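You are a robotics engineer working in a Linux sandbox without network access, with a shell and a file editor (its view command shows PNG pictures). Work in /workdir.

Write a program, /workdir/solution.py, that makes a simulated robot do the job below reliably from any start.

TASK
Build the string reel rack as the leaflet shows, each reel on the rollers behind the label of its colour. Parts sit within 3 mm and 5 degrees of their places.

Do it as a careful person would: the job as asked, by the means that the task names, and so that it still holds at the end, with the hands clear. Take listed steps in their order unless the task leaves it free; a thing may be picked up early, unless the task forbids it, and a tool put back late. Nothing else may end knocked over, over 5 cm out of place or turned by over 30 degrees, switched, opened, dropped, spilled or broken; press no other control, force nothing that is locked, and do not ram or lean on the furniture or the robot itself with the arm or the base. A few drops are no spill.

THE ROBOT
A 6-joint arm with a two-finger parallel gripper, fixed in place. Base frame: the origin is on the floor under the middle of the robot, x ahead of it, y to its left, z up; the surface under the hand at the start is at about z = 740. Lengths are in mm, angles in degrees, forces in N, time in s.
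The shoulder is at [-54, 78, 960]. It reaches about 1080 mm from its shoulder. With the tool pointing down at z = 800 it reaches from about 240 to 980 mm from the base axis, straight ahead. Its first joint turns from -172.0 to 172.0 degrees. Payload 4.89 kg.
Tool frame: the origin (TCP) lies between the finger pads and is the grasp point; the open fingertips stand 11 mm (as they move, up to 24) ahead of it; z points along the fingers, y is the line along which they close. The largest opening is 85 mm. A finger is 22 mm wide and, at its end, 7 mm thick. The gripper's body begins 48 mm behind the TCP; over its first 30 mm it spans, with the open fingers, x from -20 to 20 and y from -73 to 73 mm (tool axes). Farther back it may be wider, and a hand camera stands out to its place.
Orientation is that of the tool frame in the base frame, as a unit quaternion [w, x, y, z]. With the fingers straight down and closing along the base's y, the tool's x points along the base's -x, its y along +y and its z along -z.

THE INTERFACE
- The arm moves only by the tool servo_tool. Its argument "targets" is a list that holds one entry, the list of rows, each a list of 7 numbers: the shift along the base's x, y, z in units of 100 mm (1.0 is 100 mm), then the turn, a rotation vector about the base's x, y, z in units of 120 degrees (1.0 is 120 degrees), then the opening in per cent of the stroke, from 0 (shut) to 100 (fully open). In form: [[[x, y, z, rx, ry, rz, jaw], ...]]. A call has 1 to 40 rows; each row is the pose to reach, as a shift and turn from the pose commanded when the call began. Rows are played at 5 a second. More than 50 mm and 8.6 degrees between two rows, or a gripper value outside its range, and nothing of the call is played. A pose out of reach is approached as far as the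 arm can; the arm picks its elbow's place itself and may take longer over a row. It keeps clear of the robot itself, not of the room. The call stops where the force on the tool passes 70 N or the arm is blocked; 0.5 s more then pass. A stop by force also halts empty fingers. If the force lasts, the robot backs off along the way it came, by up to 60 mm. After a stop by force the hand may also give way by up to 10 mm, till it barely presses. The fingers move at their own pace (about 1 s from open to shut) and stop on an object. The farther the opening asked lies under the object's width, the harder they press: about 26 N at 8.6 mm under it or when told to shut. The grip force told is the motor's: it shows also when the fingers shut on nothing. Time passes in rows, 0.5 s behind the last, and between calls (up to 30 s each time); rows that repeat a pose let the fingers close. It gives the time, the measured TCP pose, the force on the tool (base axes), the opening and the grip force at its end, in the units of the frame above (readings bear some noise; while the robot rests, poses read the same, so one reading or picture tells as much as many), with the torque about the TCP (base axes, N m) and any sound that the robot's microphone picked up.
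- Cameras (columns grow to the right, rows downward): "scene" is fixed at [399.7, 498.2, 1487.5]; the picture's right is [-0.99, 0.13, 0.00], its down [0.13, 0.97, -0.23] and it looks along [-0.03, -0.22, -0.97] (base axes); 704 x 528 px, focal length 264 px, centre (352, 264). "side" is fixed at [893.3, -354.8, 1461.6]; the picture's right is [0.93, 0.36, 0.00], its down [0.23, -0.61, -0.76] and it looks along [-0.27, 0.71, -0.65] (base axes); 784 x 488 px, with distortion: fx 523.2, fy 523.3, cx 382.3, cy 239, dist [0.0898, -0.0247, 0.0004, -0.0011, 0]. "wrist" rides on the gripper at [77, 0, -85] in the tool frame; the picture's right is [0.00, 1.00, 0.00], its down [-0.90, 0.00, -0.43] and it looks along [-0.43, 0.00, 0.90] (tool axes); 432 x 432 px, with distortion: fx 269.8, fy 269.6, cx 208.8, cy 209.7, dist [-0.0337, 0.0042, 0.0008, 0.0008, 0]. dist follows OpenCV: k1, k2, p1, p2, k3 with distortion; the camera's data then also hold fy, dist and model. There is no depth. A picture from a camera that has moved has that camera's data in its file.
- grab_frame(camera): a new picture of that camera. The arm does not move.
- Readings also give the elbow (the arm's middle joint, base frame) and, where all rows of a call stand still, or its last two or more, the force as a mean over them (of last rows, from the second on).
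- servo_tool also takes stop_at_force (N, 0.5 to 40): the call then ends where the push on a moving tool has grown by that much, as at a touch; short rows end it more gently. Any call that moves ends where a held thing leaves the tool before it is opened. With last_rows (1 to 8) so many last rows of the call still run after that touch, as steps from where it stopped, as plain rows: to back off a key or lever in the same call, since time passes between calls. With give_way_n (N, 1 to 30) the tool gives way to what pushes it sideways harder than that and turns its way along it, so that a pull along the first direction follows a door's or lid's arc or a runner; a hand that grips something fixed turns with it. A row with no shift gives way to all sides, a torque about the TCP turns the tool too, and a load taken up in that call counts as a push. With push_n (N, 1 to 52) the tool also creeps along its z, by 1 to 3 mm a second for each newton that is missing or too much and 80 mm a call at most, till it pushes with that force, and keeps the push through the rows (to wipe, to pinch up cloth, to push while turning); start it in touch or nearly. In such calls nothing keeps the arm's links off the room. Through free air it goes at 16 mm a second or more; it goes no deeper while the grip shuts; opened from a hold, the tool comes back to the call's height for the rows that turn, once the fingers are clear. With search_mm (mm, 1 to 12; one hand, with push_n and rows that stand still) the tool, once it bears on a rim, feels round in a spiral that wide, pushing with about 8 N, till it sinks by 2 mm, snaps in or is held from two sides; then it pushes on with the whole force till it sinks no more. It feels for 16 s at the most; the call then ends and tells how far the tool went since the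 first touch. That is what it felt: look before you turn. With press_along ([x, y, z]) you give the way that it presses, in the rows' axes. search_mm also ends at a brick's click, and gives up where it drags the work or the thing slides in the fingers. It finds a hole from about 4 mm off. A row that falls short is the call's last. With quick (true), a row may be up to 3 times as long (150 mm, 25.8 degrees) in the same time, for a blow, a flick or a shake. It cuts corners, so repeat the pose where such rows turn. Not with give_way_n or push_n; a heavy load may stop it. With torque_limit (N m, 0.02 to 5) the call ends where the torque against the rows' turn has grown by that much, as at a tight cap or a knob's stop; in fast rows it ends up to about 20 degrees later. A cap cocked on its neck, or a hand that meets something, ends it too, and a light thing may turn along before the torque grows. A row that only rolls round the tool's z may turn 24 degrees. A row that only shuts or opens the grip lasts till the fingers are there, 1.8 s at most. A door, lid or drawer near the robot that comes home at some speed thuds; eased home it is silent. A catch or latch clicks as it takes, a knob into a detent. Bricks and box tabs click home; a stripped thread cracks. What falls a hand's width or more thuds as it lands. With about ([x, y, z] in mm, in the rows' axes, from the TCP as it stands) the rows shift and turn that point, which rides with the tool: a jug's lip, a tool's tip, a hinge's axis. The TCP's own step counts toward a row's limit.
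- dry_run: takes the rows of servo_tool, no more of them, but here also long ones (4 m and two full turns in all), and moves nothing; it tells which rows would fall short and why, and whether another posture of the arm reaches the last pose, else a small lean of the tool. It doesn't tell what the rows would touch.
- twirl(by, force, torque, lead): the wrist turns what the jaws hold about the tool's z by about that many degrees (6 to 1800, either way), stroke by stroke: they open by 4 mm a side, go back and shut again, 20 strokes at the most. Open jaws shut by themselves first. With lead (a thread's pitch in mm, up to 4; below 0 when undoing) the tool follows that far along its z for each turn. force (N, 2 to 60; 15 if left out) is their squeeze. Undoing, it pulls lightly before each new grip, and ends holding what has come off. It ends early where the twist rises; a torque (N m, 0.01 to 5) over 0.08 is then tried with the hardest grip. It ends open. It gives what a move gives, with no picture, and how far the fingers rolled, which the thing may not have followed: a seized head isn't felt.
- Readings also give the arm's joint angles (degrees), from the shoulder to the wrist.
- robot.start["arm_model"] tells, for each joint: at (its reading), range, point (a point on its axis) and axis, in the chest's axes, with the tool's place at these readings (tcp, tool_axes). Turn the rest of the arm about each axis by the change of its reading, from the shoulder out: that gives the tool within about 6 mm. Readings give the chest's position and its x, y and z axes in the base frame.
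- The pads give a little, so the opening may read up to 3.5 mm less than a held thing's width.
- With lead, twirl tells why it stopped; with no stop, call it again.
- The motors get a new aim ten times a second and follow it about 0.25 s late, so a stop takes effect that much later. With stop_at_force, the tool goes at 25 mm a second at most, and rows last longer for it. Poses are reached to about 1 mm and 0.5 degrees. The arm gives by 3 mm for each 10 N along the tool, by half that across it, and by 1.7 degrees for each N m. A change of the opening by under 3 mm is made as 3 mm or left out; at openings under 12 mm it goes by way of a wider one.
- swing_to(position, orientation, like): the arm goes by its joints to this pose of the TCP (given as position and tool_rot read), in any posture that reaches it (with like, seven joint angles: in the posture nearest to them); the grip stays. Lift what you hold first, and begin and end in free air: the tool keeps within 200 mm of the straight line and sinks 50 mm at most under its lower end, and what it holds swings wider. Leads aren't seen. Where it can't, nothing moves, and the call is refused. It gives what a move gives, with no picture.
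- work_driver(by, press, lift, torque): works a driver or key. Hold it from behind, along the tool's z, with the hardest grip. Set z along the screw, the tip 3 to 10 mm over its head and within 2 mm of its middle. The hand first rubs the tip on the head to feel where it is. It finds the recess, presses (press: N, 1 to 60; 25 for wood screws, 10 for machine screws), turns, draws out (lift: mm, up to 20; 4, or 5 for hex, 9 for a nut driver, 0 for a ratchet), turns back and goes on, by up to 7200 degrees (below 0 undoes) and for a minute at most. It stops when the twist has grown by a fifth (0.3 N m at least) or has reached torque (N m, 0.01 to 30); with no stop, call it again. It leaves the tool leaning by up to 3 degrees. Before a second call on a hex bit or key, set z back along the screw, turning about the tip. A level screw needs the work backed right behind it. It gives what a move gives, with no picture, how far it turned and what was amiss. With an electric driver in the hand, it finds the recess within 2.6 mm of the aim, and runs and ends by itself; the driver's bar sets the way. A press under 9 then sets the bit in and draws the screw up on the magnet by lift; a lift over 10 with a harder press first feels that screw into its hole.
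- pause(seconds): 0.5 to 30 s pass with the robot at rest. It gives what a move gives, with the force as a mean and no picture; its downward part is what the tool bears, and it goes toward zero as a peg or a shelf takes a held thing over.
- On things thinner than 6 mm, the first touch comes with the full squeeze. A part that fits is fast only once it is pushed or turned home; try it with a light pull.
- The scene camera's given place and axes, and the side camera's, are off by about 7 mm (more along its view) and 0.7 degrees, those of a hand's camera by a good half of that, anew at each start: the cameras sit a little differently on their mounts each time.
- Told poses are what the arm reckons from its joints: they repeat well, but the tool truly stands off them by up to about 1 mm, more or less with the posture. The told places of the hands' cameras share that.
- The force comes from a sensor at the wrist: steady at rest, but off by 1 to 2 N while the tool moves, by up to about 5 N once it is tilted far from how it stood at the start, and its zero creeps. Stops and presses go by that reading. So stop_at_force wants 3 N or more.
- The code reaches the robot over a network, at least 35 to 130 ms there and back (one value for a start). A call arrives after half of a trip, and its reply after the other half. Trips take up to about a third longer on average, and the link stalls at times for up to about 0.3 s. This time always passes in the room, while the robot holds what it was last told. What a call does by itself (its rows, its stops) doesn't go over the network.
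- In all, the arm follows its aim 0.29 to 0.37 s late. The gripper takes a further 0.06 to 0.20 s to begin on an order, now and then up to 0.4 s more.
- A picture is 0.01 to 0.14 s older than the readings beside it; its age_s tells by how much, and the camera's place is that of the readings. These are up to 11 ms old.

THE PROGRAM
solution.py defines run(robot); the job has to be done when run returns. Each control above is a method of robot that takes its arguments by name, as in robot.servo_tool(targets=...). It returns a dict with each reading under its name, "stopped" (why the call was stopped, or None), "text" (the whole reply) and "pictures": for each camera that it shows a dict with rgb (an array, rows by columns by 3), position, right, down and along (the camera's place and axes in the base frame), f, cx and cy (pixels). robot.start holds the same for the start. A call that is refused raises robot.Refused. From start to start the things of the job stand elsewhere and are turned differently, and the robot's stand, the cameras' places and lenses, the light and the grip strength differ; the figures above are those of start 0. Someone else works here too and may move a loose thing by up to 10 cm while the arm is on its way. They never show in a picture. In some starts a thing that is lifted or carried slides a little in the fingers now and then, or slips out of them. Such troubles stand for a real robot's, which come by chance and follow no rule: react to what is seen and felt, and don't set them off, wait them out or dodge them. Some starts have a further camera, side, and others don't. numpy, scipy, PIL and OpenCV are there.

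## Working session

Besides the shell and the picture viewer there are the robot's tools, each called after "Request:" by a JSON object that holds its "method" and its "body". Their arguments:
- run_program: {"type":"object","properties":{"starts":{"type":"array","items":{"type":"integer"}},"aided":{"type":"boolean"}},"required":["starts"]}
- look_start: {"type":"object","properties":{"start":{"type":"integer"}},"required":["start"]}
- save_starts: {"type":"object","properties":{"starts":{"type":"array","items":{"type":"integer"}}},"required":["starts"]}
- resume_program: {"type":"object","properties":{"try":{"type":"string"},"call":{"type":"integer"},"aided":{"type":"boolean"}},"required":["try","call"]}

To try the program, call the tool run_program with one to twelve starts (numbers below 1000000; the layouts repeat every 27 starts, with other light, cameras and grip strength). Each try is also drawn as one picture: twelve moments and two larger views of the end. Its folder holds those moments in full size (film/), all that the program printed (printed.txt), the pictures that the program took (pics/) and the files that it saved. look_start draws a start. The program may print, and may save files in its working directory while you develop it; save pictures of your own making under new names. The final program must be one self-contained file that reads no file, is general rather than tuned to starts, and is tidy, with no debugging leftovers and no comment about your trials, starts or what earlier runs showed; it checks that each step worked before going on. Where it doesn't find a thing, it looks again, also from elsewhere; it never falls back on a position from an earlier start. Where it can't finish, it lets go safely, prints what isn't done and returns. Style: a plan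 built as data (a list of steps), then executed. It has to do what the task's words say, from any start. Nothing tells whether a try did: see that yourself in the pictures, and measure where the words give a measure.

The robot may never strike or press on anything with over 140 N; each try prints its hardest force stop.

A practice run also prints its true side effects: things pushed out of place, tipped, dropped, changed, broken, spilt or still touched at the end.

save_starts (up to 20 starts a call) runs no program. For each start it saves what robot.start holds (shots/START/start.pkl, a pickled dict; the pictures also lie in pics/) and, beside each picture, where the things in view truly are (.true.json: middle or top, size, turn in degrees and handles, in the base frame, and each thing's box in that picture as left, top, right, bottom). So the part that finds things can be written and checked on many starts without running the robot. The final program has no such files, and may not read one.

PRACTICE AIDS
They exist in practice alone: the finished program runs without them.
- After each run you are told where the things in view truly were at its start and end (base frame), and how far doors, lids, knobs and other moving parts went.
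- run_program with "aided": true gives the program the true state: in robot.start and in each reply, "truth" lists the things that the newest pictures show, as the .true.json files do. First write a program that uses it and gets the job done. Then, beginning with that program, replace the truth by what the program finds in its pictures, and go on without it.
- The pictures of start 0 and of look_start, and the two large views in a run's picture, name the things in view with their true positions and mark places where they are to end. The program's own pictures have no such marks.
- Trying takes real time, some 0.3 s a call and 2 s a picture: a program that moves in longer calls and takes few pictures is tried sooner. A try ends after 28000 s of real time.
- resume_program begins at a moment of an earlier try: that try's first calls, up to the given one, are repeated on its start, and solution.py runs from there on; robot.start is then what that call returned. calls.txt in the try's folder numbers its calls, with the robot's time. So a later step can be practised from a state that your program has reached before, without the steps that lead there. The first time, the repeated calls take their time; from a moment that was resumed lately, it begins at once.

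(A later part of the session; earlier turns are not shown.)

```bash
cd /workdir; ls; ls dev runs | head -100; wc -l src/*.py dev/*.py; cat build.sh; cat src/10_geometry.py src/20_kit.py
```

```text
build.sh
dev
pics
runs
shots
solution.py
src
start0
dev:
a.png
b.png
fake.py
geo.py
geo_base.py
hooks.py
lib0.py
m0.png
m1.png
m2.png
mont.py
proj.py
px.npy
px.py
rect.py
rp.py
show.py
sol.py
t.py
tab.py
tab.txt
tab2.py
tf.py
x0.npy

runs:
002_start1
004_start0
005_start0
006_start0
007_start0
008_start0
009_start1
009_start2
010_start11
010_start13
010_start15
010_start16
010_start17
010_start23
010_start24
010_start26
010_start3
010_start6
010_start7
010_start8
   237 src/10_geometry.py
   167 src/20_kit.py
   201 src/30_vision.py
   180 src/40_finding.py
   137 src/50_arm.py
   105 src/60_grips.py
   199 src/70_scout.py
   302 src/80_build.py
    21 dev/fake.py
    44 dev/geo.py
    37 dev/geo_base.py
    78 dev/hooks.py
    27 dev/lib0.py
    14 dev/mont.py
     6 dev/proj.py
    34 dev/px.py
    17 dev/rect.py
    34 dev/rp.py
    10 dev/show.py
  1606 dev/sol.py
     6 dev/t.py
    11 dev/tab.py
    17 dev/tab2.py
    23 dev/tf.py
  3513 total
#!/bin/bash
cd /workdir; cat src/*.py dev/hooks.py $1 > solution.py; cp solution.py dev/sol.py; python3 -c "import sys; sys.path.insert(0,'dev'); import sol"
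"""Builds the string reel rack: dividers, rollers, reels, uprights, top bar.

Things are found with the wrist camera, first by colour and then by laying the edges of their
models on the pictures. Lengths are in mm, angles in degrees, poses are 4 x 4 matrices.
"""
import functools
import heapq
import itertools
from dataclasses import dataclass, field, replace

import cv2
import numpy as np
from numpy.linalg import inv, norm
from scipy.spatial import ConvexHull, KDTree
from scipy.spatial.transform import Rotation
from scipy.stats import qmc

TABLE = 740.0
FULL_OPENING = 85.0
X, Y, Z = np.eye(3)


class Setback(Exception):
    """A step went wrong and may be tried again."""


# ---------------------------------------------------------------- poses

def pose_of(position=(0, 0, 0), axes=np.eye(3)):
    pose = np.eye(4)
    pose[:3, :3], pose[:3, 3] = axes, position
    return pose


def shift(x=0.0, y=0.0, z=0.0):
    return pose_of((x, y, z))


def turn(vector):
    return pose_of(axes=cv2.Rodrigues(np.radians(np.asarray(vector, float)))[0])


def about(point, motion):
    return pose_of(point) @ motion @ pose_of(-point)


def turn_vector(pose):
    return Rotation.from_matrix(pose[:3, :3]).as_rotvec(degrees=True)


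def twist(six):
    return shift(*six[:3]) @ turn(six[3:])


def spot(pose):
    return pose[:3, 3]


def carry(pose, points):
    return np.asarray(points) @ pose[:3, :3].T + pose[:3, 3]


def unit(vectors):
    return vectors / np.maximum(norm(vectors, axis=-1, keepdims=True), 1e-9)


def bearing(vector):
    return np.degrees(np.arctan2(vector[1], vector[0]))


def wrap(angle):
    return (angle + 180) % 360 - 180


def angle_between(a, b):
    return np.degrees(np.arccos(np.clip(unit(a) @ unit(b), -1, 1)))


def aligning(a, b):
    """The shortest turn that takes direction a to direction b."""
    return turn(unit(np.cross(a, b)) * angle_between(a, b))


# ---------------------------------------------------------------- shapes

class Solid:
    """A box, or with round_about the cylinder inside that box along this axis."""

    def __init__(self, low, high, round_about=None, pose=np.eye(4)):
        low, high = np.array(low, float), np.array(high, float)
        self.pose = pose @ pose_of((low + high) / 2)
        self.inverse = inv(self.pose)
        self.half = abs(high - low) / 2
        self.axis = round_about
        self.across = [] if round_about is None else [i for i in range(3) if i != round_about]
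        self.flat = [i for i in range(3) if i not in self.across]
        self.radius = self.half[self.across[0]] if self.across else 0.0

    def distance(self, points):
        local = carry(self.inverse, points)
        beyond = abs(local[:, self.flat]) - self.half[self.flat]
        if self.across:
            beyond = np.column_stack([beyond, norm(local[:, self.across], axis=1) - self.radius])
        return norm(np.maximum(beyond, 0), axis=1) + np.minimum(beyond.max(axis=1), 0)

    def hides(self, points, eye, grow):
        """Which of the points lie behind the solid, grown on all sides, as seen from the eye."""
        start = carry(self.inverse, points)
        way = carry(self.inverse, eye) - start + 1e-9
        half = self.half[self.flat] + grow
        walls = np.stack([(side * half - start[:, self.flat]) / way[:, self.flat] for side in (-1, 1)])
        enter, leave = walls.min(axis=0).max(axis=1), walls.max(axis=0).min(axis=1)
        if self.across:
            start, way = start[:, self.across], way[:, self.across]
            a, b = (way * way).sum(axis=1), (start * way).sum(axis=1)
            root = np.sqrt(np.maximum(b * b - a * ((start * start).sum(axis=1) - (self.radius + grow) ** 2), 0))
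            enter, leave = np.maximum(enter, (-b - root) / a), np.minimum(leave, (-b + root) / a)
        return np.maximum(enter, 0) < np.minimum(leave, 1)

    def skin(self, spacing):
        """Points all over the surface."""
        ticks = [np.linspace(-1, 1, 1 + int(np.ceil(2 * half / spacing))) for half in self.half]
        for i in self.across:
            ticks[i] = np.linspace(-1, 1, max(5, len(ticks[i])))
        grid = np.stack(np.meshgrid(*ticks), axis=-1).reshape(-1, 3)
        grid = grid[abs(grid).max(axis=1) == 1]
        if self.across:
            section = grid[:, self.across]
            grid[:, self.across] = unit(section) * abs(section).max(axis=1, keepdims=True)
        return carry(self.pose, grid * self.half)


def spread(points, count):
    """So many of the points, as far from each other as may be."""
    chosen, gaps = [], norm(points - points.mean(axis=0), axis=1) + 1000
    for _ in range(count):
        chosen.append(points[gaps.argmax()])
        gaps = np.minimum(gaps, norm(points - chosen[-1], axis=1))
    return np.array(chosen)


OUTLINE, MARK, RECESS, CREASE = range(4)
BEVEL = 0.35


class Shape:
    """Solids that take up room, and samples of the edges that show in pictures.

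    An edge sample holds its point, its tangent, the normals of its two faces and its sort.
    """

    def __init__(self, *solids):
        self.solids = list(solids)
        self.limbed = []
        self.edges = np.zeros((0, 13))
        self.skin = np.vstack([solid.skin(7) for solid in solids])
        self.centre = (self.skin.min(axis=0) + self.skin.max(axis=0)) / 2
        self.radius = norm(self.skin - self.centre, axis=1).max()
        inside = qmc.scale(qmc.Halton(3, scramble=False).random(10000), self.skin.min(axis=0), self.skin.max(axis=0))
        self.core = spread(inside[self.distance(inside) < -1], 60)

    @property
    def halo(self):
        """Points a little outside the core."""
        margin = max(8, self.radius / 12)
        points = self.centre + (self.core - self.centre) * (1 + margin / abs(self.core - self.centre).max(axis=0))
        return points[self.distance(points) > margin / 3]

    def _add(self, points, tangents, first, second, sort):
        columns = [np.broadcast_to(column, points.shape) for column in (points, tangents, first, second)]
        self.edges = np.vstack([self.edges, np.column_stack(columns + [np.full(len(points), sort)])])

    def line(self, a, b, first, second, sort=OUTLINE):
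        length = norm(b - a)
        steps = np.linspace(1.5, length - 1.5, int(1.6 * length ** 0.6))
        self._add(a + steps[:, None] * unit(b - a), unit(b - a), first, second, sort)

    def loop(self, corners, normal, sort=OUTLINE):
        """The rim of a face whose corners run counter-clockwise about its normal."""
        corners = np.array(corners, float)
        for a, b in zip(corners, np.roll(corners, -1, axis=0)):
            if norm(b - a) > 5:
                self.line(a, b, normal, unit(np.cross(b - a, normal)), sort)

    def prism(self, corners, normal, depth):
        """All edges of the body that reaches from a face to this depth behind it."""
        corners = np.array(corners, float)
        self.loop(corners, normal)
        self.loop(corners[::-1] - depth * normal, -normal)
        sides = unit(np.cross(np.roll(corners, -1, axis=0) - corners, normal))
        for corner, before, after in zip(corners, np.roll(sides, 1, axis=0), sides):
            if np.cross(before, after) @ normal > 0:
                self.line(corner, corner - depth * normal, before, after)

    def circle(self, centre, normal, radius, sort=OUTLINE):
        angles = np.linspace(0, 2 * np.pi, int(10 * radius ** 0.5), endpoint=False)[:, None]
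        spokes = np.cos(angles) * np.roll(normal, 1) + np.sin(angles) * np.roll(normal, 2)
        self._add(centre + radius * spokes, np.cross(normal, spokes), normal, spokes, sort)

    def cylinders(self, *solids):
        for solid in solids:
            self.limbed.append(solid)
            for normal in (solid.pose[:3, solid.axis], -solid.pose[:3, solid.axis]):
                self.circle(spot(solid.pose) + normal * solid.half[solid.axis], normal, solid.radius)

    def distance(self, points):
        return np.min([solid.distance(points) for solid in self.solids], axis=0)

    def hides(self, points, eye, grow):
        return np.any([solid.hides(points, eye, grow) for solid in self.solids], axis=0)

    def contour(self, eye):
        """Points, tangents, outward directions and sorts of the edges seen from the eye."""
        points, tangents, first, second, sorts = np.split(self.edges, [3, 6, 9, 12], axis=1)
        facing = np.array([(unit(eye - points) * normal).sum(axis=1, keepdims=True) for normal in (first, second)])
        sorts = np.where((sorts == OUTLINE) & (facing.min(axis=0) > 0.12), CREASE, sorts)
        shown = np.where(sorts == OUTLINE, facing.prod(axis=0) < 0, facing[0] > 0)[:, 0]
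        points = points - BEVEL * (sorts == CREASE) * np.where(facing[0] > facing[1], second, first)
        rows = [np.hstack([points, tangents, second + first * (sorts == OUTLINE), sorts])[shown]]
        for solid in self.limbed:
            axis, half = solid.pose[:3, solid.axis], solid.half[solid.axis]
            toward = np.cross(axis, np.cross(eye - spot(solid.pose), axis))
            share = solid.radius / max(norm(toward), solid.radius)
            steps = np.linspace(1.2 - half, half - 1.2, int(1.6 * (2 * half) ** 0.6))
            for side in (-1, 1) if share < 1 else ():
                out = share * unit(toward) + side * np.sqrt(1 - share ** 2) * np.cross(axis, unit(toward))
                limb = spot(solid.pose) + solid.radius * out + steps[:, None] * axis
                rows.append(np.hstack([limb, np.tile([*axis, *out, OUTLINE], (len(limb), 1))]))
        rows = np.vstack(rows)
        rows = rows[~self.hides(rows[:, :3], eye, -0.15)]
        return rows[:, :3], rows[:, 3:6], rows[:, 6:9], rows[:, 9]


def rectangle(x0, x1, y0, y1, z):
    return [(x0, y0, z), (x1, y0, z), (x1, y1, z), (x0, y1, z)]


# ---------------------------------------------------------------- the kit
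# Every part is gripped across its y. The base's origin is on its top, midway between its pins.

BASE_HEIGHT, SLOT_DEPTH, PIN_HEIGHT = 22.0, 12.0, 24.0
SLOTS, BAYS, PINS, NOTCHES = (-81, -27, 27, 81), (-54, 0, 54), (-116, 116), (-35, 35)
LABEL_Y = -84.0
DIVIDER_TOP = 60 - SLOT_DEPTH
ROLLER_LEVEL = DIVIDER_TOP - 10
REEL_LEVEL = ROLLER_LEVEL + np.sqrt(66 ** 2 - 35.6 ** 2)
SHOULDER, TENON_TOP = 168.0, 186.0


def base_shape():
    pins = [Solid((x - 4, -4, 0), (x + 4, 4, PIN_HEIGHT), 2) for x in PINS]
    eyelets = [Solid((x - 6, -73, 0), (x + 6, -70, 22)) for x in BAYS]
    shape = Shape(Solid((-135, -92, -BASE_HEIGHT), (135, 70, 0)), *pins, *eyelets)
    shape.loop(rectangle(-135, 135, -91.9, 70.1, 0), Z)
    for x in SLOTS:
        shape.loop(rectangle(x - 8.7, x + 8.7, -55.6, 55.6, 0)[::-1], Z, RECESS)
    for x in PINS:
        shape.circle(np.array([x, 0, PIN_HEIGHT]), Z, 3.0, MARK)
    shape.core = np.array([(x, y, -2) for x in np.linspace(-130, 130, 15) for y in np.linspace(-87, 65, 8)
                           if abs(x) > 100 or y > 60])
    return shape


def divider_shape():
    teeth = [Solid((a, -8, 0), (b, 8, 30)) for a, b in ((-55, -41.6), (-28.4, 28.4), (41.6, 55))]
    shape = Shape(Solid((-55, -8, -30), (55, 8, 14)), *teeth)
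    half = [(55, -30), (55, 30), (44, 30), (41.6, 26), (41.6, 14), (28.4, 14), (28.4, 26), (26, 30)]
    profile = half + [(-x, z) for x, z in half[::-1]]
    shape.prism([(x, -8, z) for x, z in profile], -Y, 16)
    return shape


def roller_shape():
    caps = [Solid((side * 90.5, -10, -10), (side * 96.5, 10, 10), 0) for side in (-1, 1)]
    shape = Shape(Solid((-90.5, -6, -6), (90.5, 6, 6), 0), *caps)
    shape.cylinders(*shape.solids)
    return shape


def reel_shape():
    flanges = [Solid((-60, side * 12, -60), (60, side * 15, 60), 1) for side in (-1, 1)]
    shape = Shape(Solid((-55, -12, -55), (55, 12, 55), 1), *flanges)
    shape.cylinders(*flanges)
    shape.core = np.array([carry(turn(angle * Y), (0, y, radius)) for angle in range(-72, 73, 8)
                           for y, radius in ((-13, 58), (0, 54), (13, 58))])
    return shape


def upright_shape():
    shape = Shape(Solid((-10, -10, 0), (10, 10, SHOULDER), 2), Solid((-5, -5, SHOULDER), (5, 5, TENON_TOP - 3), 2))
    shape.cylinders(shape.solids[0])
    shape.limbed.append(shape.solids[1])
    shape.circle(SHOULDER * Z, Z, 5.1, MARK)
    shape.circle(TENON_TOP * Z, Z, 3.5, MARK)
    return shape


def bar_shape():
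    shape = Shape(Solid((-130, -12, -7), (130, 12, 7)))
    shape.prism(rectangle(-130, 130, -12, 12, 7), Z, 14)
    for x, side in itertools.product(PINS, (-1, 1)):
        shape.circle(np.array([x, 0, 7 * side]), side * Z, 5.7, MARK)
    return shape


def leaflet_shape():
    lean = shift(0, -96.5, 5) @ turn(60 * X)
    shape = Shape(Solid((-210, 0, -3), (210, 300, 0), pose=lean))
    shape.solids.append(Solid((-205, 30, 0), (205, 96, 170)))
    shape.loop(carry(lean, rectangle(-210, 210, 0, 300, 0)), lean[:3, 2], MARK)
    return shape


def fingertip(opening):
    """How far the fingertips stand ahead of the TCP."""
    return np.sqrt(57.5 ** 2 - (opening / 2 - 5.7) ** 2) - 33


def link(a, b, width, thickness):
    """A bar of the gripper's linkage between two points (y, z) of the tool frame."""
    way = np.subtract(b, a)
    return Solid((-width / 2, -thickness / 2, -thickness / 2), (width / 2, norm(way) + thickness / 2, thickness / 2),
                 pose=shift(0, *a) @ turn(bearing(way) * X))


@functools.lru_cache(maxsize=None)
def hand_shape(opening):
    """The gripper and its camera in the tool frame."""
    inner, tip = opening / 2, fingertip(opening)
    crank = np.radians(32.6) - np.arcsin((inner - 5.7) / 57.5)
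    knuckle = np.array([30.6 + 31.8 * np.cos(crank), -83.5 + 31.8 * np.sin(crank)])
    solids = [Solid((-20, -38, -90), (20, 38, -54)), Solid((-38, -38, -240), (38, 38, -80), 2),
              Solid((-57, -18, -130), (-37, 18, -85)), Solid((37, -8, -135), (70, 8, -108)),
              Solid((64, -22, -125), (102, 22, -80))]
    for side in (-1, 1):
        mirror = np.array([side, 1])
        joint, heel = mirror * (inner + 7.5, tip - 44.5), mirror * (inner + 25.5, tip - 51)
        solids += [Solid((-11, side * inner, tip - 38), (11, side * (inner + 7.5), tip)),
                   Solid((-8, side * inner, tip - 38), (8, side * (inner + 10.5), tip - 7.5)),
                   Solid((-8, side * inner, tip - 38), (8, side * (inner + 14), tip - 11)),
                   link(joint, heel, 27, 13), link(mirror * (13.2, -77.5), joint, 39, 12),
                   link(mirror * knuckle, heel, 27, 13), link(mirror * (30.6, -83.5), mirror * knuckle, 27, 13)]
    return Shape(*solids)


@dataclass(eq=False)
class Kind:
    """A sort of thing: its model, the turns that leave it the same, and how it is handled."""
    name: str
    shape: Shape
    colour: str
    spin_axis: int = None       # the axis that it is round about
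    flips: tuple = ()           # axes about which half a turn changes nothing
    width: float = 0.0          # across the grip
    lift: float = 0.0           # straight up, till it is free of where it was kept
    engage: float = 0.0         # how far above its seat it meets the rack
    tumbles: tuple = ()         # turns in which it may lie when it does not stand as in the rack
    floors: tuple = (0,)        # heights over the table at which it may stand
    ends: tuple = (0 * X,)      # its points that must come down exactly over their places

    def likenesses(self, step=15):
        flips = [np.eye(4)] + [turn(180 * axis) for axis in self.flips]
        if self.spin_axis is None:
            return flips
        return [turn(angle * np.eye(3)[self.spin_axis]) @ flip for angle in range(0, 360, step) for flip in flips]


BASE = Kind("base", base_shape(), "brown")
LEAFLET = Kind("leaflet", leaflet_shape(), "white", floors=(3.5,))
DIVIDER = Kind("divider", divider_shape(), "black", None, (Z,), 16, 70, SLOT_DEPTH,
               (30 * X, 60 * X, 90 * X, 180 * X, 90 * Y), (0, 8, BASE_HEIGHT), (55 * X - 30 * Z, -55 * X - 30 * Z))
ROLLER = Kind("roller", roller_shape(), "steel", 0, (Z,), 12, 40, 20, (), (0, 8), (85 * X, -85 * X))
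UPRIGHT = Kind("upright", upright_shape(), "yellow", 2, (), 20, 70, PIN_HEIGHT, (90 * X,), (0, 8))
BAR = Kind("top bar", bar_shape(), "brown", None, (X, Y, Z), 24, 40, TENON_TOP - SHOULDER, (30 * X, 90 * X), (0, 8, 16), tuple(x * X for x in PINS))
REELS = {colour: Kind(f"{colour} reel", reel_shape(), colour, 1, (Z,), 30, 75, 14, (), (8,))
         for colour in ("teal", "purple", "orange")}
PARTS = {UPRIGHT: 2, **{reel: 1 for reel in REELS.values()}, BAR: 1, DIVIDER: 4, ROLLER: 2}


@dataclass(eq=False)
class Thing:
    kind: Kind
    pose: np.ndarray

    @property
    def centre(self):
        return carry(self.pose, self.kind.shape.centre)

    @property
    def skin(self):
        return carry(self.pose, self.kind.shape.skin)



    @property
    def core(self):
        return carry(self.pose, self.kind.shape.core)

    def distance(self, points):
        return self.kind.shape.distance(carry(inv(self.pose), points))

    def misfit(self, pose):
        """How far the thing stands out of the room that it would fill at that pose."""
        return Thing(self.kind, pose).distance(self.skin).max()
```

```bash
cd /workdir; cat src/30_vision.py src/40_finding.py
```

```text
# ---------------------------------------------------------------- seeing

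FIXED = 1e-4
LEVEL = (10, 10, FIXED, FIXED, FIXED, 5)
LOOSE = (5, 5, 4, 8, 8, 5)


COLOURS = {     # hue and saturation, from and to, in a picture whose table is grey
    "brown": (-5, 24.5, 0.16, 0.72), "orange": (16, 28, 0.42, 0.9), "yellow": (31, 55, 0.58, 1.1),
    "teal": (175, 206, 0.22, 1.1), "purple": (245, 305, 0.14, 1.1), "white": (-30, 35, 0.045, 0.17),
    "grey": (-90, 360, -1, 0.07)}


class Camera:
    """What is learnt about the wrist camera: how it sits off its told place, and how it tints the table."""

    def __init__(self):
        self.error, self.tint = np.eye(4), np.ones(3)


def told_pose(picture):
    axes = np.column_stack([picture["right"], picture["down"], picture["along"]])
    return pose_of(picture["position"], Rotation.from_matrix(axes).as_matrix())


def sample(image, pixels, interpolation=cv2.INTER_LINEAR):
    """The image at a two-dimensional array of pixel positions."""
    columns, rows = (np.ascontiguousarray(pixels[..., i], np.float32) for i in (0, 1))
    return cv2.remap(image, columns, rows, interpolation)


def band(values, low, high, softness):
    return np.clip(np.minimum(values - low, high - values) / softness + 0.5, 0, 1)


class View:
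    """A wrist picture without distortion, and which of its pixels the hand leaves free."""

    def __init__(self, picture, tool, opening, camera):
        self.told, self.tool, self.camera = told_pose(picture), tool, camera
        self.focal = np.array([picture["f"], picture.get("fy", picture["f"])])
        self.middle = np.array([picture["cx"], picture["cy"]])
        self.lens = lens = np.array([[self.focal[0], 0, self.middle[0]], [0, self.focal[1], self.middle[1]], [0, 0, 1]])
        rgb = np.asarray(picture["rgb"], np.float32)
        maps = cv2.initUndistortRectifyMap(lens, np.asarray(picture.get("dist", np.zeros(5)), float), None, lens,
                                           rgb.shape[1::-1], cv2.CV_32FC1)
        self.rgb = cv2.remap(rgb, *maps, cv2.INTER_CUBIC, borderMode=cv2.BORDER_REPLICATE).clip(0, 255)
        self.free = np.pad(self.beside(hand_shape(round(opening)), tool, 4)[5:-5, 5:-5], 5)
        self.colour = functools.lru_cache(maxsize=None)(self._colour)

    @property
    def pose(self):
        return self.told @ self.camera.error

    def project(self, points):
        local = carry(inv(self.pose), points)
        return local[..., :2] / np.maximum(local[..., 2:], 1) * self.focal + self.middle

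    def at(self, image, points):
        return sample(image, self.project(points)[None])[0]

    def beside(self, shape, pose, margin):
        """Marks the pixels that lie more than the margin outside a shape's silhouette."""
        covered = np.zeros(self.rgb.shape[:2], np.uint8)
        for solid in shape.solids:
            points = carry(pose, solid.skin(20))
            points = points[carry(inv(self.pose), points)[:, 2] > 20]
            if len(points):
                cv2.fillConvexPoly(covered, cv2.convexHull(self.project(points).round().astype(np.int32)), 1)
        return 1 - cv2.dilate(covered, np.ones((2 * margin + 1,) * 2, np.uint8))

    def filtered(self, image, operation, size):
        """Opens or closes the image with a square that measures this size on the table."""
        side = int(size * self.focal[0] / max(self.pose[2, 3] - TABLE - 20, 100)) | 1
        return cv2.morphologyEx(image, operation, np.ones((side, side), np.uint8))

    def _colour(self, name):
        """How well each pixel goes with a colour, from 0 to 1."""
        rgb = cv2.GaussianBlur(self.rgb / self.camera.tint.astype(np.float32), (0, 0), 0.8)
        hue, saturation, value = cv2.split(cv2.cvtColor(rgb, cv2.COLOR_RGB2HSV))
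        if name in COLOURS:
            first, last, pale, deep = COLOURS[name]
            fits = band((hue + 45) % 360 - 45, first, last, 3) * band(saturation, pale, deep, 0.01 + max(pale, 0) / 6)
            if name == "white":
                return self.filtered(cv2.medianBlur(fits * (value > 0.65 * np.percentile(value, 90)), 5), cv2.MORPH_CLOSE, 60)
            return fits
        if name == "black":
            shade = value / (self.filtered(value, cv2.MORPH_CLOSE, 130) + 1)
            return band(shade * (1 + saturation), -1, 0.66, 0.15)
        grey = band(saturation, -1, 0.29, 0.1)
        gleam = band(value / (self.filtered(value, cv2.MORPH_OPEN, 14) + 1), 1.25, 100, 0.2)
        return np.maximum(grey - self.filtered(grey, cv2.MORPH_OPEN, 22), grey * self.filtered(gleam, cv2.MORPH_DILATE, 6))

    def shows(self, points, others=()):
        """Which of the points are in the picture and hidden by neither the hand nor the other things."""
        if not len(points):
            return np.zeros(0, bool)
        shown = sample(self.free, self.project(points)[None], cv2.INTER_NEAREST)[0] > 0
        eye = spot(self.pose)
        rays = unit(points - eye)
        for thing in others:
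            near = shown & (norm(np.cross(rays, thing.centre - eye), axis=1) < thing.kind.shape.radius + 3)
            if near.any():
                local = inv(thing.pose)
                shown[near] = ~thing.kind.shape.hides(carry(local, points[near]), carry(local, eye), 1.5)
        return shown


@dataclass
class Matches:
    """Model points, and the picture's edges that were found across them."""
    points: np.ndarray
    normals: np.ndarray
    pixels: np.ndarray
    found: np.ndarray
    sorts: np.ndarray

    def misses(self, view, pose):
        return ((self.pixels - view.project(carry(pose, self.points))) * self.normals).sum(axis=1)


def match_edges(view, thing, others, reach):
    """Looks for the thing's edges up to reach pixels from where they should be."""
    points, tangents, outward, sorts = thing.kind.shape.contour(carry(inv(thing.pose), spot(view.pose)))
    shown = view.shows(carry(thing.pose, points), others)
    points, tangents, outward, sorts = points[shown], tangents[shown], outward[shown], sorts[shown]
    if not len(points):
        return Matches(points, np.zeros((0, 2)), np.zeros((0, 2)), np.zeros(0, bool), sorts)
    pixels, ahead, outside = (view.project(carry(thing.pose, p)) for p in (points, points + tangents, points + outward))
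    along = unit(ahead - pixels)
    normals = along[:, ::-1] * (1, -1)
    normals *= np.where(((outside - pixels) * normals).sum(axis=1) < 0, -1, 1)[:, None]
    offsets = np.arange(-reach - 1, reach + 1.01, 0.5)
    across = pixels[:, None] + offsets[:, None] * normals[:, None]
    profile = np.mean([sample(view.rgb, across + k * along[:, None], cv2.INTER_CUBIC) for k in (-1.2, 0, 1.2)], axis=0)
    change, offsets = profile[:, 2:] - profile[:, :-2], offsets[2:-2]
    brighter_outside = np.where(sorts == RECESS, -1, (sorts == OUTLINE) * (thing.kind.colour == "black"))
    slope = norm(change, axis=2) * (change.sum(axis=2) * brighter_outside[:, None] >= 0)
    before, here, after = slope[:, :-2], slope[:, 1:-1], slope[:, 2:]
    contrast = here / (norm(profile[:, 2:-2], axis=2) + 60)
    merit = contrast * (here >= before) * (here >= after) * np.exp(-0.5 * (offsets / reach) ** 2)
    best = np.arange(len(points)), merit.argmax(axis=1)
    bend = np.minimum(before[best] - 2 * here[best] + after[best], -1e-6)
    offset = offsets[best[1]] + np.clip(0.25 * (before[best] - after[best]) / bend, -0.5, 0.5)
    return Matches(points, normals, pixels + offset[:, None] * normals, merit[best] > 0.035, sorts)


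def pixel_gradients(view, points, normals):
    """How many pixels along its normal each point's image goes per mm along the base's axes."""
    local = carry(inv(view.pose), points)
    flat = normals * view.focal / local[:, 2:]
    return np.column_stack([flat, -(flat * local[:, :2]).sum(axis=1) / local[:, 2]]) @ view.pose[:3, :3].T


def twist_gradients(points, gradients, frame):
    """The same per mm and per degree of a twist in the given frame."""
    gradients = gradients @ frame[:3, :3]
    return np.hstack([gradients, np.radians(np.cross(carry(inv(frame), points), gradients))])


@dataclass(order=True)
class Fit:
    support: float              # the share of the thing's edges that the pictures bear out
    samples: int = field(compare=False)
    pose: np.ndarray = field(compare=False)


def fit_edges(thing, views, others, frame, leeway, reaches=(6, 4, 2.5, 1.5), calibrate=False):
    """Finds the pose near the thing's at which its edges lie on the pictures'.

    leeway tells how far it may be off along and about the frame's axes. Blur makes outlines swell,
    which is solved for too, and with calibrate so is the camera's mount.
    """
    camera = views[0].camera
    first_error = camera.error
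    stiffness = 1 / np.array([*leeway, *np.repeat((5, 0.7) if calibrate else (FIXED, FIXED), 3), 1]) ** 2
    state, pose = np.zeros(13), thing.pose

    def match(reach):
        return [(view, match_edges(view, Thing(thing.kind, pose), others, reach)) for view in views]

    for reach in reaches:
        matched = match(reach)
        for softness in (reach / 2, reach / 3, reach / 4):
            curvature, pull = np.diag(stiffness), -stiffness * state
            for view, matches in matched:
                points, swells = carry(pose, matches.points), matches.sorts == OUTLINE
                misses = matches.misses(view, pose) - state[12] * swells
                gradients = pixel_gradients(view, points, matches.normals)
                rows = np.column_stack([twist_gradients(points, gradients, frame @ shift(*state[:3])),
                                        -twist_gradients(points, gradients, view.pose), swells])
                weights = matches.found / (1 + (misses / softness) ** 2) ** 2
                curvature += rows.T @ (rows * weights[:, None])
                pull += rows.T @ (weights * misses)
            state += np.linalg.solve(curvature, pull)
            pose = frame @ twist(state[:6]) @ inv(frame) @ thing.pose
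            if calibrate:
                camera.error = first_error @ twist(state[6:12])
    borne_out = np.concatenate([(matches.found & (abs(matches.misses(view, pose)) < 1))[matches.sorts != CREASE]
                                for view, matches in match(2.5)])
    return Fit(borne_out.sum() / max(len(borne_out), 10), len(borne_out), pose)


# ---------------------------------------------------------------- finding

CREDIBLE = 0.47
AREA = np.array([(-200.0, -500.0), (1100.0, 1100.0)])
TABLE_GRID = np.array([(x, y, TABLE) for x in np.arange(*AREA[:, 0], 10) for y in np.arange(*AREA[:, 1], 10)])


def table_tint(views):
    """The commonest greyish tint at the table's level."""
    points = TABLE_GRID[abs(norm(TABLE_GRID[:, :2], axis=1) - 650) < 250]
    pixels = np.vstack([view.at(view.rgb, points)[view.shows(points)] for view in views]) + 1
    tints = pixels / pixels.mean(axis=1, keepdims=True)
    tints = tints[norm(tints - 1, axis=1) < 0.2]
    crowds = [tints[norm(tints - tint, axis=1) < 0.035] for tint in tints[::20]]
    return max(crowds, key=len).mean(axis=0) if crowds else np.ones(3)


def colour_votes(kind, view, known):
    """For each pixel, how it speaks for or against showing such a thing, and whether it has a say."""
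    say = view.free.copy()
    for thing in known:
        if thing.kind is not BASE or kind.colour in ("brown", "orange"):
            say &= view.beside(thing.kind.shape, thing.pose, 1)
    doubt = 0.4 if kind is ROLLER else 0.6
    return np.dstack([(view.colour(kind.colour) - doubt) / (1 - doubt) * say, say]).astype(np.float32)


def colour_volume(kind, views, known, cell, levels):
    """The mean vote of the views for each cell of the room over the table, by level, y and x."""
    size = tuple(np.ceil((AREA[1] - AREA[0]) / cell).astype(int))
    votes = [colour_votes(kind, view, known) for view in views]
    layers = []
    for level in range(levels):
        plane = np.array([[cell, 0, AREA[0, 0]], [0, cell, AREA[0, 1]], [0, 0, TABLE + level * cell], [0, 0, 1]])
        total = sum(cv2.warpPerspective(vote, view.lens @ inv(view.pose)[:3] @ plane, size,
                                        flags=cv2.WARP_INVERSE_MAP | cv2.INTER_LINEAR) for view, vote in zip(views, votes))
        layers.append(total[..., 0] / (total[..., 1] + 1))
    return np.array(layers)


def best_places(shape, rests, volume, cell, count):
    """The rests, shifted to where the volume has the colour within the shape and none around it."""
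    probes, row = np.vstack([shape.core, shape.halo]), volume.shape[2]
    weights = np.where(shape.distance(probes) < 0, 1 / len(shape.core), -0.5 / len(shape.halo)).astype(np.float32)
    around = np.ones((int(shape.radius / cell / 3) | 1,) * 2, np.uint8)
    hopeful, trials = [np.flatnonzero(cv2.dilate(layer, around) > 0.4) for layer in volume], []
    for rest in rests:
        steps = np.round((carry(rest, probes) - TABLE * Z) / cell).astype(int)
        steps[:, 2] = steps[:, 2].clip(0, len(volume) - 1)
        cells = hopeful[round(steps[weights > 0, 2].mean())]
        scores = volume.take(cells[:, None] + steps @ (1, row, volume[0].size), mode="clip") @ weights
        places = np.column_stack([cells % row, cells // row]) * cell + AREA[0]
        while len(scores) and scores.max() > 0.3:
            place = places[scores.argmax()]
            trials.append((scores.max(), shift(*place) @ rest))
            scores[norm(places - place, axis=1) < 6 * cell] = 0
    scores, trials = np.array([score for score, _ in trials]), np.array([pose for _, pose in trials])
    for _ in range(count):
        if not len(trials):
            break
        best = trials[scores.argmax()]
        yield best
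        relative = inv(best) @ trials
        cores = np.einsum("nij,kj->nki", relative[:, :3, :3], shape.core) + relative[:, None, :3, 3]
        apart = shape.distance(cores.reshape(-1, 3)).reshape(len(trials), -1).max(axis=1)
        scores, trials = (scores - 0.15 * (apart < shape.radius))[apart > 3 * cell], trials[apart > 3 * cell]


def likely_poses(kind, views, known, tumbles, floors, count):
    """For each of the tumbles, so many poses at which the colours suggest a thing of this kind."""
    shape = kind.shape
    cell = shape.solids[0].half.min() / 2 if kind.width else 8.0
    rests = [turn(tumble) @ pose_of(-shape.centre) for tumble in tumbles]
    heights = [carry(rest, shape.skin)[:, 2] for rest in rests]
    volume = colour_volume(kind, views, known, cell, int((np.ptp(heights, axis=1).max() + max(floors)) / cell) + 4)
    yaws = np.arange(0, 360, 90 * cell / shape.radius)
    for rest, height in zip(rests, heights):
        turned = [shift(z=TABLE + floor - height.min()) @ turn(yaw * Z) @ rest for floor in floors for yaw in yaws]
        for pose in best_places(shape, turned, volume, cell, count):
            yield pose
            if pose[2, 2] < 0.99 or kind is BASE:
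                yield about(carry(pose, shape.centre), turn(180 * Z)) @ pose


def colour_fits(thing, views, others):
    """How well each visible point of the thing has its colour, over all views."""
    return np.concatenate([view.at(view.colour(thing.kind.colour), thing.core)[view.shows(thing.core, others)]
                           for view in views])


@dataclass(order=True)
class Reading:
    """A thing that the views may show, and how well they bear it out, from 0 to 1."""
    merit: float = 0.0
    thing: Thing = field(default=None, compare=False)


def sharpened(kind, pose, views, others, leeway, reaches, trust=1.0):
    thing = Thing(kind, pose)
    views = [view for view in views if view.shows(thing.core).any()]
    if len(views) < 2:
        return Reading(0.0, thing)
    fit = fit_edges(thing, views, others, pose_of(thing.centre), leeway, reaches)
    thing.pose = fit.pose
    if any(other.distance(thing.core).min() < -3 for other in others if other.kind is not BASE):
        return Reading(0.0, thing)
    fits = colour_fits(thing, views, others)
    return Reading(trust * fit.support * fit.samples / (fit.samples + 20) * np.sqrt(fits.sum() / (len(fits) + 5)), thing)


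def best_reading(kind, pose, views, others):
    """The thing near a rough pose: standing level on one of its floors, or else lying anyhow."""
    if not kind.width:
        return sharpened(kind, pose, views, others, LEVEL, (20, 14, 9, 6, 4, 2))
    thing, level = sharpened(kind, pose, views, others, (5, 5, 3, FIXED, FIXED, 5), (5, 3.5, 2)).thing, Reading()
    drop = min((thing.skin[:, 2].min() - TABLE - floor for floor in kind.floors), key=abs)
    if pose[2, 2] > 0.99 and abs(drop) < 10:
        flat = shift(z=-drop) @ about(thing.centre, aligning(pose[:3, 2], Z)) @ thing.pose
        level = sharpened(kind, flat, views, others, LEVEL, (3, 2, 1.5))
    if level.merit > 0.8:
        return level
    return max(level, sharpened(kind, thing.pose, views, others, LOOSE, (4, 3, 2, 1.5), trust=0.87))


def find(kind, views, known, guesses=()):
    """The best reading of one more thing of this kind, besides the known ones."""
    searches = [([0 * X], kind.floors, 6)]
    if kind.width:
        searches += [(kind.tumbles, (0, 8, BASE_HEIGHT), 3)] * bool(kind.tumbles) + [([0 * X], range(0, 80, 6), 4)]
    best = Reading()
    for poses in itertools.chain([guesses], (likely_poses(kind, views, known, *search) for search in searches)):
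        for pose in poses:
            best = max(best, best_reading(kind, pose, views, known))
            if best.merit > 0.75:
                return best
        if best.merit > CREDIBLE and not kind.tumbles and poses is not guesses:
            break
    nudges = [pose_of((6 if kind.width else 40) * way) for way in (X, -X, Y, -Y)] if best.thing else []
    return max([best] + [best_reading(kind, best.thing.pose @ nudge, views, known) for nudge in nudges])


def read_labels(base, views):
    """The colours of the labels, bay by bay."""
    def share(colour, bay):
        points = carry(base.pose, [(bay + x, LABEL_Y + y, 0) for x in range(-20, 21, 4) for y in (-4, 0, 4)])
        return np.concatenate([view.at(view.colour(colour), points)[view.shows(points)] for view in views]).mean()

    colours = max(itertools.permutations(REELS), key=lambda order: sum(map(share, order, BAYS)))
    trace("labels", colours, list(map(share, colours, BAYS)))
    if not np.median(list(map(share, colours, BAYS))) > 0.3:
        raise Setback("the labels cannot be read")
    return colours


class Room:
    """Where the table is bare, and an outline within which there can be no wall."""

    def __init__(self, views, things):
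        seen = np.array([view.shows(TABLE_GRID, things) for view in views])
        grey = np.array([view.at(view.colour("grey"), TABLE_GRID) for view in views])
        bare = (grey * seen).sum(axis=0) > 0.6 * np.maximum(seen.sum(axis=0), 2)
        self.clutter = KDTree(TABLE_GRID[~bare, :2])
        margins = self.margins(TABLE_GRID)
        self.bare_spots = TABLE_GRID[(margins > 40) & (TABLE_GRID[:, :2] % 30 == 0).all(axis=1)]
        within = np.vstack([TABLE_GRID[margins > 15], 150 * np.array([X, Y, -X, -Y]), *(thing.skin for thing in things)])
        self.outline = ConvexHull(within[:, :2]).equations

    def margins(self, points):
        """How far the table is bare around each of the points."""
        return self.clutter.query(points[:, :2])[0]

    def excess(self, points):
        """How far the points reach beyond the outline."""
        return (points[:, :2] @ self.outline[:, :2].T + self.outline[:, 2]).max()

    def inward(self, point):
        """The way from the nearest stretch of the outline into the room."""
        return -np.append(self.outline[np.argmax(self.outline @ (*point[:2], 1)), :2], 0)
```

```bash
cd /workdir; cat src/50_arm.py src/60_grips.py
```

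```text
# ---------------------------------------------------------------- moving

DOWN = turn(180 * Y)
CAMERA_IN_TOOL = np.array([77.0, 0.0, -85.0])
CAMERA_LEAN = 17.5
FOREARM_RADIUS = 65


def tool_pose(position, yaw, pitch=0.0):
    """The tool points down, its camera looks toward the yaw; pitch swings the fingers that way."""
    return pose_of(position) @ turn(yaw * Z) @ turn(-pitch * Y) @ DOWN


class Arm:
    def __init__(self, robot):
        self.robot = robot
        self._read(robot.start)
        self.aim, self.jaw = self.pose, FULL_OPENING
        model = robot.start["arm_model"]
        first, shoulder, _, elbow, wrist, _, flange = np.array(model["point"])
        sideways, outward, tcp = np.array(model["axis"][1]), -np.array(model["axis"][5]), np.array(model["tcp"])
        self.root = first + robot.start["chest position"]
        self.span = norm(np.cross(elbow - shoulder, sideways)) + norm(np.cross(wrist - elbow, sideways))
        self.side_offset, self.wrist_offset = (flange - first) @ sideways, (flange - wrist) @ outward
        self.tool_length = (wrist - tcp) @ np.cross(outward, sideways)

    def _read(self, reply):
        w, x, y, z = reply["tool_rot"]
        self.pose = pose_of(reply["position"], Rotation.from_quat([x, y, z, w]).as_matrix())
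        self.opening, self.force = reply["grip_width"], np.array(reply["wrist_force"])

    def _wrist(self, pose):
        """The first joint's angle, the way to the side of the arm, and from the wrist to the hand's hub."""
        hub = spot(pose) - self.tool_length * pose[:3, 2]
        first = bearing(hub - self.root) - np.degrees(np.arcsin(min(1, self.side_offset / norm((hub - self.root)[:2]))))
        sideways = turn(first * Z)[:3, 1]
        return first, hub, sideways, unit(np.cross(pose[:3, 2], sideways))

    def posture(self, pose):
        """The reach that is to spare at a pose, and the angles of the first and the last joint."""
        first, hub, sideways, outward = self._wrist(pose)
        stretch = norm(hub - self.wrist_offset * outward - self.side_offset * sideways - self.root)
        return self.span - stretch, first, bearing((-outward @ pose[:3, 0], outward @ pose[:3, 1]))

    def forearm(self, pose):
        """Points along the middle of the wrist and the forearm."""
        _, hub, sideways, outward = self._wrist(pose)
        bend = hub - self.wrist_offset * outward
        wrist = bend - self.side_offset * sideways
        back = self.root - wrist
        elbow = wrist + back / 2 + unit(np.cross(sideways, back)) * np.sqrt(max(self.span ** 2 - back @ back, 0)) / 2
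        return np.vstack([hub, np.linspace(bend, wrist, 3), np.linspace(wrist, elbow, 6)])

    def reaches(self, pose, spare=10):
        left, _, last = self.posture(pose)
        return spare <= left < self.span - 230 and abs(last) < 160

    def drawn_in(self, pose):
        """The pose, brought toward the robot as far as it takes to be within reach."""
        inward = unit((self.root - spot(pose)) * (1, 1, 0))
        for _ in range(20):
            lacking = 8 - self.posture(pose)[0]
            if lacking < 0.1:
                break
            pose = pose_of(lacking * inward) @ pose
        return pose

    def _coordinates(self, pose):
        """Position, yaw and lean; the yaw is counted so that the last joint never passes its stop."""
        upright = aligning(pose[:3, 2], -Z) @ pose
        _, first, last = self.posture(pose)
        yaw = first - last + wrap(bearing(-upright[:3, 0]) - first + last)
        return np.array([*spot(pose), yaw, *turn_vector(turn(-yaw * Z) @ pose @ DOWN)])

    def line(self, start, goal, step=45.0):
        """Rows from one pose to the next."""
        a, b = self._coordinates(start), self._coordinates(goal)
        count = int(np.ceil(max(norm((b - a)[:3]) / step, norm((b - a)[3:]) / 8, 1)))
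        return [pose_of(c[:3]) @ turn(c[3] * Z) @ turn(c[4:]) @ DOWN for c in np.linspace(a, b, count + 1)[1:]]

    def play(self, poses, jaw=None, touch=None):
        """Plays the poses as rows, with touch only till the push grows by that force. Tells whether it did."""
        self.jaw = self.jaw if jaw is None else jaw
        for first in range(0, len(poses), 40):
            steps = [np.round([*(spot(pose) - spot(self.aim)) / 100, *turn_vector(pose @ inv(self.aim)) / 120], 3)
                     for pose in poses[first:first + 40]]
            rows = [step.tolist() + [float(100 * self.jaw / FULL_OPENING)] for step in steps]
            try:
                reply = self.robot.servo_tool(targets=[rows], **({"stop_at_force": touch} if touch else {}))
            except self.robot.Refused as refusal:
                raise Setback(f"a move was refused: {refusal}") from refusal
            self._read(reply)
            self.aim = pose_of(spot(self.aim) + 100 * steps[-1][:3], (turn(120 * steps[-1][3:]) @ self.aim)[:3, :3])
            if reply["stopped"] and "row's line" in reply["stopped"]:
                way = unit(steps[-1][:3])
                self.aim = pose_of(way * (way @ (spot(self.pose) - spot(self.aim)))) @ self.aim
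            elif reply["stopped"] or norm(spot(self.pose) - spot(self.aim)) > 12:
                self.aim = self.pose
            if reply["stopped"] and touch and "as much as was asked" in reply["stopped"]:
                return True
            if reply["stopped"]:
                raise Setback(reply["stopped"])
        return False

    def move(self, *goals, step=45.0, rest=0, **options):
        poses = [self.aim]
        for goal in goals:
            poses += self.line(poses[-1], goal, step)
        return self.play(poses[1:] + poses[-1:] * rest, **options)

    def ascent(self, pose, level):
        """Poses from this one up to a level, as straight as the reach allows."""
        rise = max(level - pose[2, 3], 0)
        return [self.drawn_in(shift(z=z) @ pose) for z in np.linspace(0, rise, 1 + int(np.ceil(rise / 40)))]

    def set_jaw(self, opening):
        self.play([self.aim] * 2, jaw=opening)

    def settle(self, goal, points, tolerance=0.35):
        """Brings points of the tool frame finely over their places at the goal.

        The motors leave out very small steps, so the last row changes every coordinate distinctly.
        """
        wanted, errors = goal, []
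        for attempt in range(8):
            side = (-1) ** attempt
            aside = pose_of(spot(wanted) + (2.6 * side, 2.6 * side, 6), (turn(np.full(3, 1.25 * side)) @ wanted)[:3, :3])
            self.play(self.line(self.aim, aside, 15) + [aside, wanted, wanted])
            miss = (carry(self.pose, points) - carry(goal, points))[:, :2]
            trace("settle", np.round(miss, 2).tolist())
            if norm(miss, axis=1).max() < tolerance + 0.03 * attempt:
                break
            errors.append([*(spot(self.pose) - spot(wanted)), *turn_vector(self.pose @ inv(wanted))])
            bias = np.sum(errors, axis=0) / (len(errors) + 2)
            wanted = pose_of(spot(goal) - bias[:3], (turn(-bias[3:]) @ goal)[:3, :3])




# ---------------------------------------------------------------- choosing grips

@dataclass
class Grip:
    tool: np.ndarray            # the tool's pose on the part
    width: float
    dislike: float
    then_up: np.ndarray = None  # for a part that must first be set down anew: its side that is then up
    in_hand: np.ndarray = None  # the part's pose in the tool frame, once the pads have squared it
    opening: int = 0            # of the fingers on their way to the part


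# How a part that has fallen over is brought a quarter turn nearer to standing: its kind, the side that is
# up, the side that is to be up, the side that the hand is on, the way and width across, the fingertips' place.
TURNINGS = [(DIVIDER, Y, X, Y + X, Z, 60, (-8, 2, 0)),
            (DIVIDER, Y, -X, Y - X, Z, 60, (8, 2, 0)),
            (DIVIDER, X, Z, X + Z, Y, 16, (6, 0, 2)),
            (DIVIDER, -Z, X, X - Z, Y, 16, (6, 0, -2)),
            (DIVIDER, -Z, -X, -X - Z, Y, 16, (-6, 0, -2)),
            (UPRIGHT, X, Z, X + Z, Y, 20, (0, 0, 105)),
            (UPRIGHT, X, Z, X + Z, Y, 20, (0, 0, 130)),
            (BAR, Y, Y + 1.3 * Z, Y, Z, 14, (0, 4, 0)),
            (BAR, Y, Y - 1.3 * Z, Y, Z, 14, (0, 4, 0))]


def usual_grips(kind):
    """Grips on a part that stands as it will in the rack."""
    def grip(dislike, point, yaw, pitch, depth):
        return Grip(tool_pose(point, yaw, pitch) @ shift(z=depth - fingertip(kind.width)), kind.width, dislike)

    leans, ends = (0, -10, 10, -20, 20), ((0, -1), (180, 1))
    if kind is DIVIDER:
        for yaw, pitch, x, z in itertools.product((0, 180), leans + (-30, 30, -40), (0, -8, 8, -16, 16), (13, 21)):
            yield grip(abs(pitch) / 8 + abs(x) / 6 + (z - 13) / 3, (x, 0, z), yaw, pitch, 11)
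    elif kind is ROLLER:
        for (yaw, side), pitch, x in itertools.product(ends, leans[:3], (3, 18)):
            yield grip(abs(pitch) / 3 + x / 8, (side * x, 0, 0), yaw, pitch, 7.5 - abs(pitch) / 5)
    elif kind is BAR:
        for (yaw, side), pitch, x, depth in itertools.product(ends, leans, (32, 45), (8, 5, 2)):
            yield grip(abs(pitch) / 5 + x / 8 + 8 - depth, (side * x, 0, 0), yaw, pitch, depth)
    elif kind is UPRIGHT:
        for yaw, pitch in itertools.product(range(0, 360, 15), leans):
            yield grip(abs(pitch) / 3, (0, 0, 142), yaw, pitch, 16)
    else:
        for yaw, pitch, round_rim in itertools.product((0, 180), leans + (-30, 30), (0, -15, 15, -30, 30)):
            yield grip(abs(pitch) / 10 + abs(round_rim) / 8, turn(round_rim * Y)[:3, 2] * 44, yaw, pitch, 13)


def turning_grips(then_up, back, across, width, tip):
    for side, swing in itertools.product((-1, 1), (0, -8, 8, -16, 16)):
        ahead = carry(turn(swing * across), -unit(back))
        axes = np.column_stack([np.cross(side * across, ahead), side * across, ahead])
        yield Grip(pose_of(tip, axes) @ shift(z=-fingertip(width)), width, 20 + abs(swing) / 6, unit(then_up))


def grips_on(part):
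    """The grips that suit the way the part lies. The fingers close level in all of them."""
    kind = part.kind
    sorts = [(Z, usual_grips(kind))] + [(up, turning_grips(*rest)) for of, up, *rest in TURNINGS if of is kind]
    for up, grips in sorts:
        like = max(kind.likenesses(3), key=lambda like: round((part.pose @ like)[2, :3] @ up, 5))
        tilt = angle_between((part.pose @ like)[2, :3], up)
        for grip in grips if tilt < 50 else ():
            tool, grip.in_hand = part.pose @ like @ grip.tool, inv(like @ grip.tool)
            pads = carry(tool, (fingertip(grip.width) - 6) * Z)
            grip.tool = inv(part.pose) @ about(pads, aligning(tool[:3, 1], tool[:3, 1] * (1, 1, 0))) @ tool
            if tilt > 7 and grip.then_up is None:
                grip.then_up, grip.dislike = Z, grip.dislike + 15
            if grip.then_up is not None:
                grip.then_up = carry(like, grip.then_up)
            for gap, dislike in ((14, 0), (7, 3), (4, 6), (24, 6)):
                yield replace(grip, opening=grip.width + gap, dislike=grip.dislike + dislike)


def clearance(points, things, enough=60.0):
    """The least distance from the points to the things, as far as it is under what is enough."""
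    for thing in things:
        near = points[norm(points - thing.centre, axis=1) < thing.kind.shape.radius + enough]
        if len(near):
            enough = min(enough, thing.distance(near).min())
    return enough


def swept(points, poses):
    return np.vstack([carry(pose, points) for pose in poses])


def clears_floor(hand, tool, floor):
    """The fingertips may come close to the floor; the rest of the hand must stay well above it."""
    return (carry(tool, hand)[:, 2] - floor > np.clip(-hand[:, 2] / 4, 1, 20)).all()


def cheapest_first(choices, further_cost):
    """The choices of (dislike, choice) pairs by rising total cost. The further cost is reckoned only at need."""
    queue = [(dislike, False, number, choice) for number, (dislike, choice) in enumerate(choices)]
    heapq.heapify(queue)
    while queue and queue[0][0] < np.inf:
        cost, reckoned, number, choice = heapq.heappop(queue)
        if reckoned:
            trace("choice", cost)
            yield choice
        else:
            heapq.heappush(queue, (cost + further_cost(choice), True, number, choice))
```

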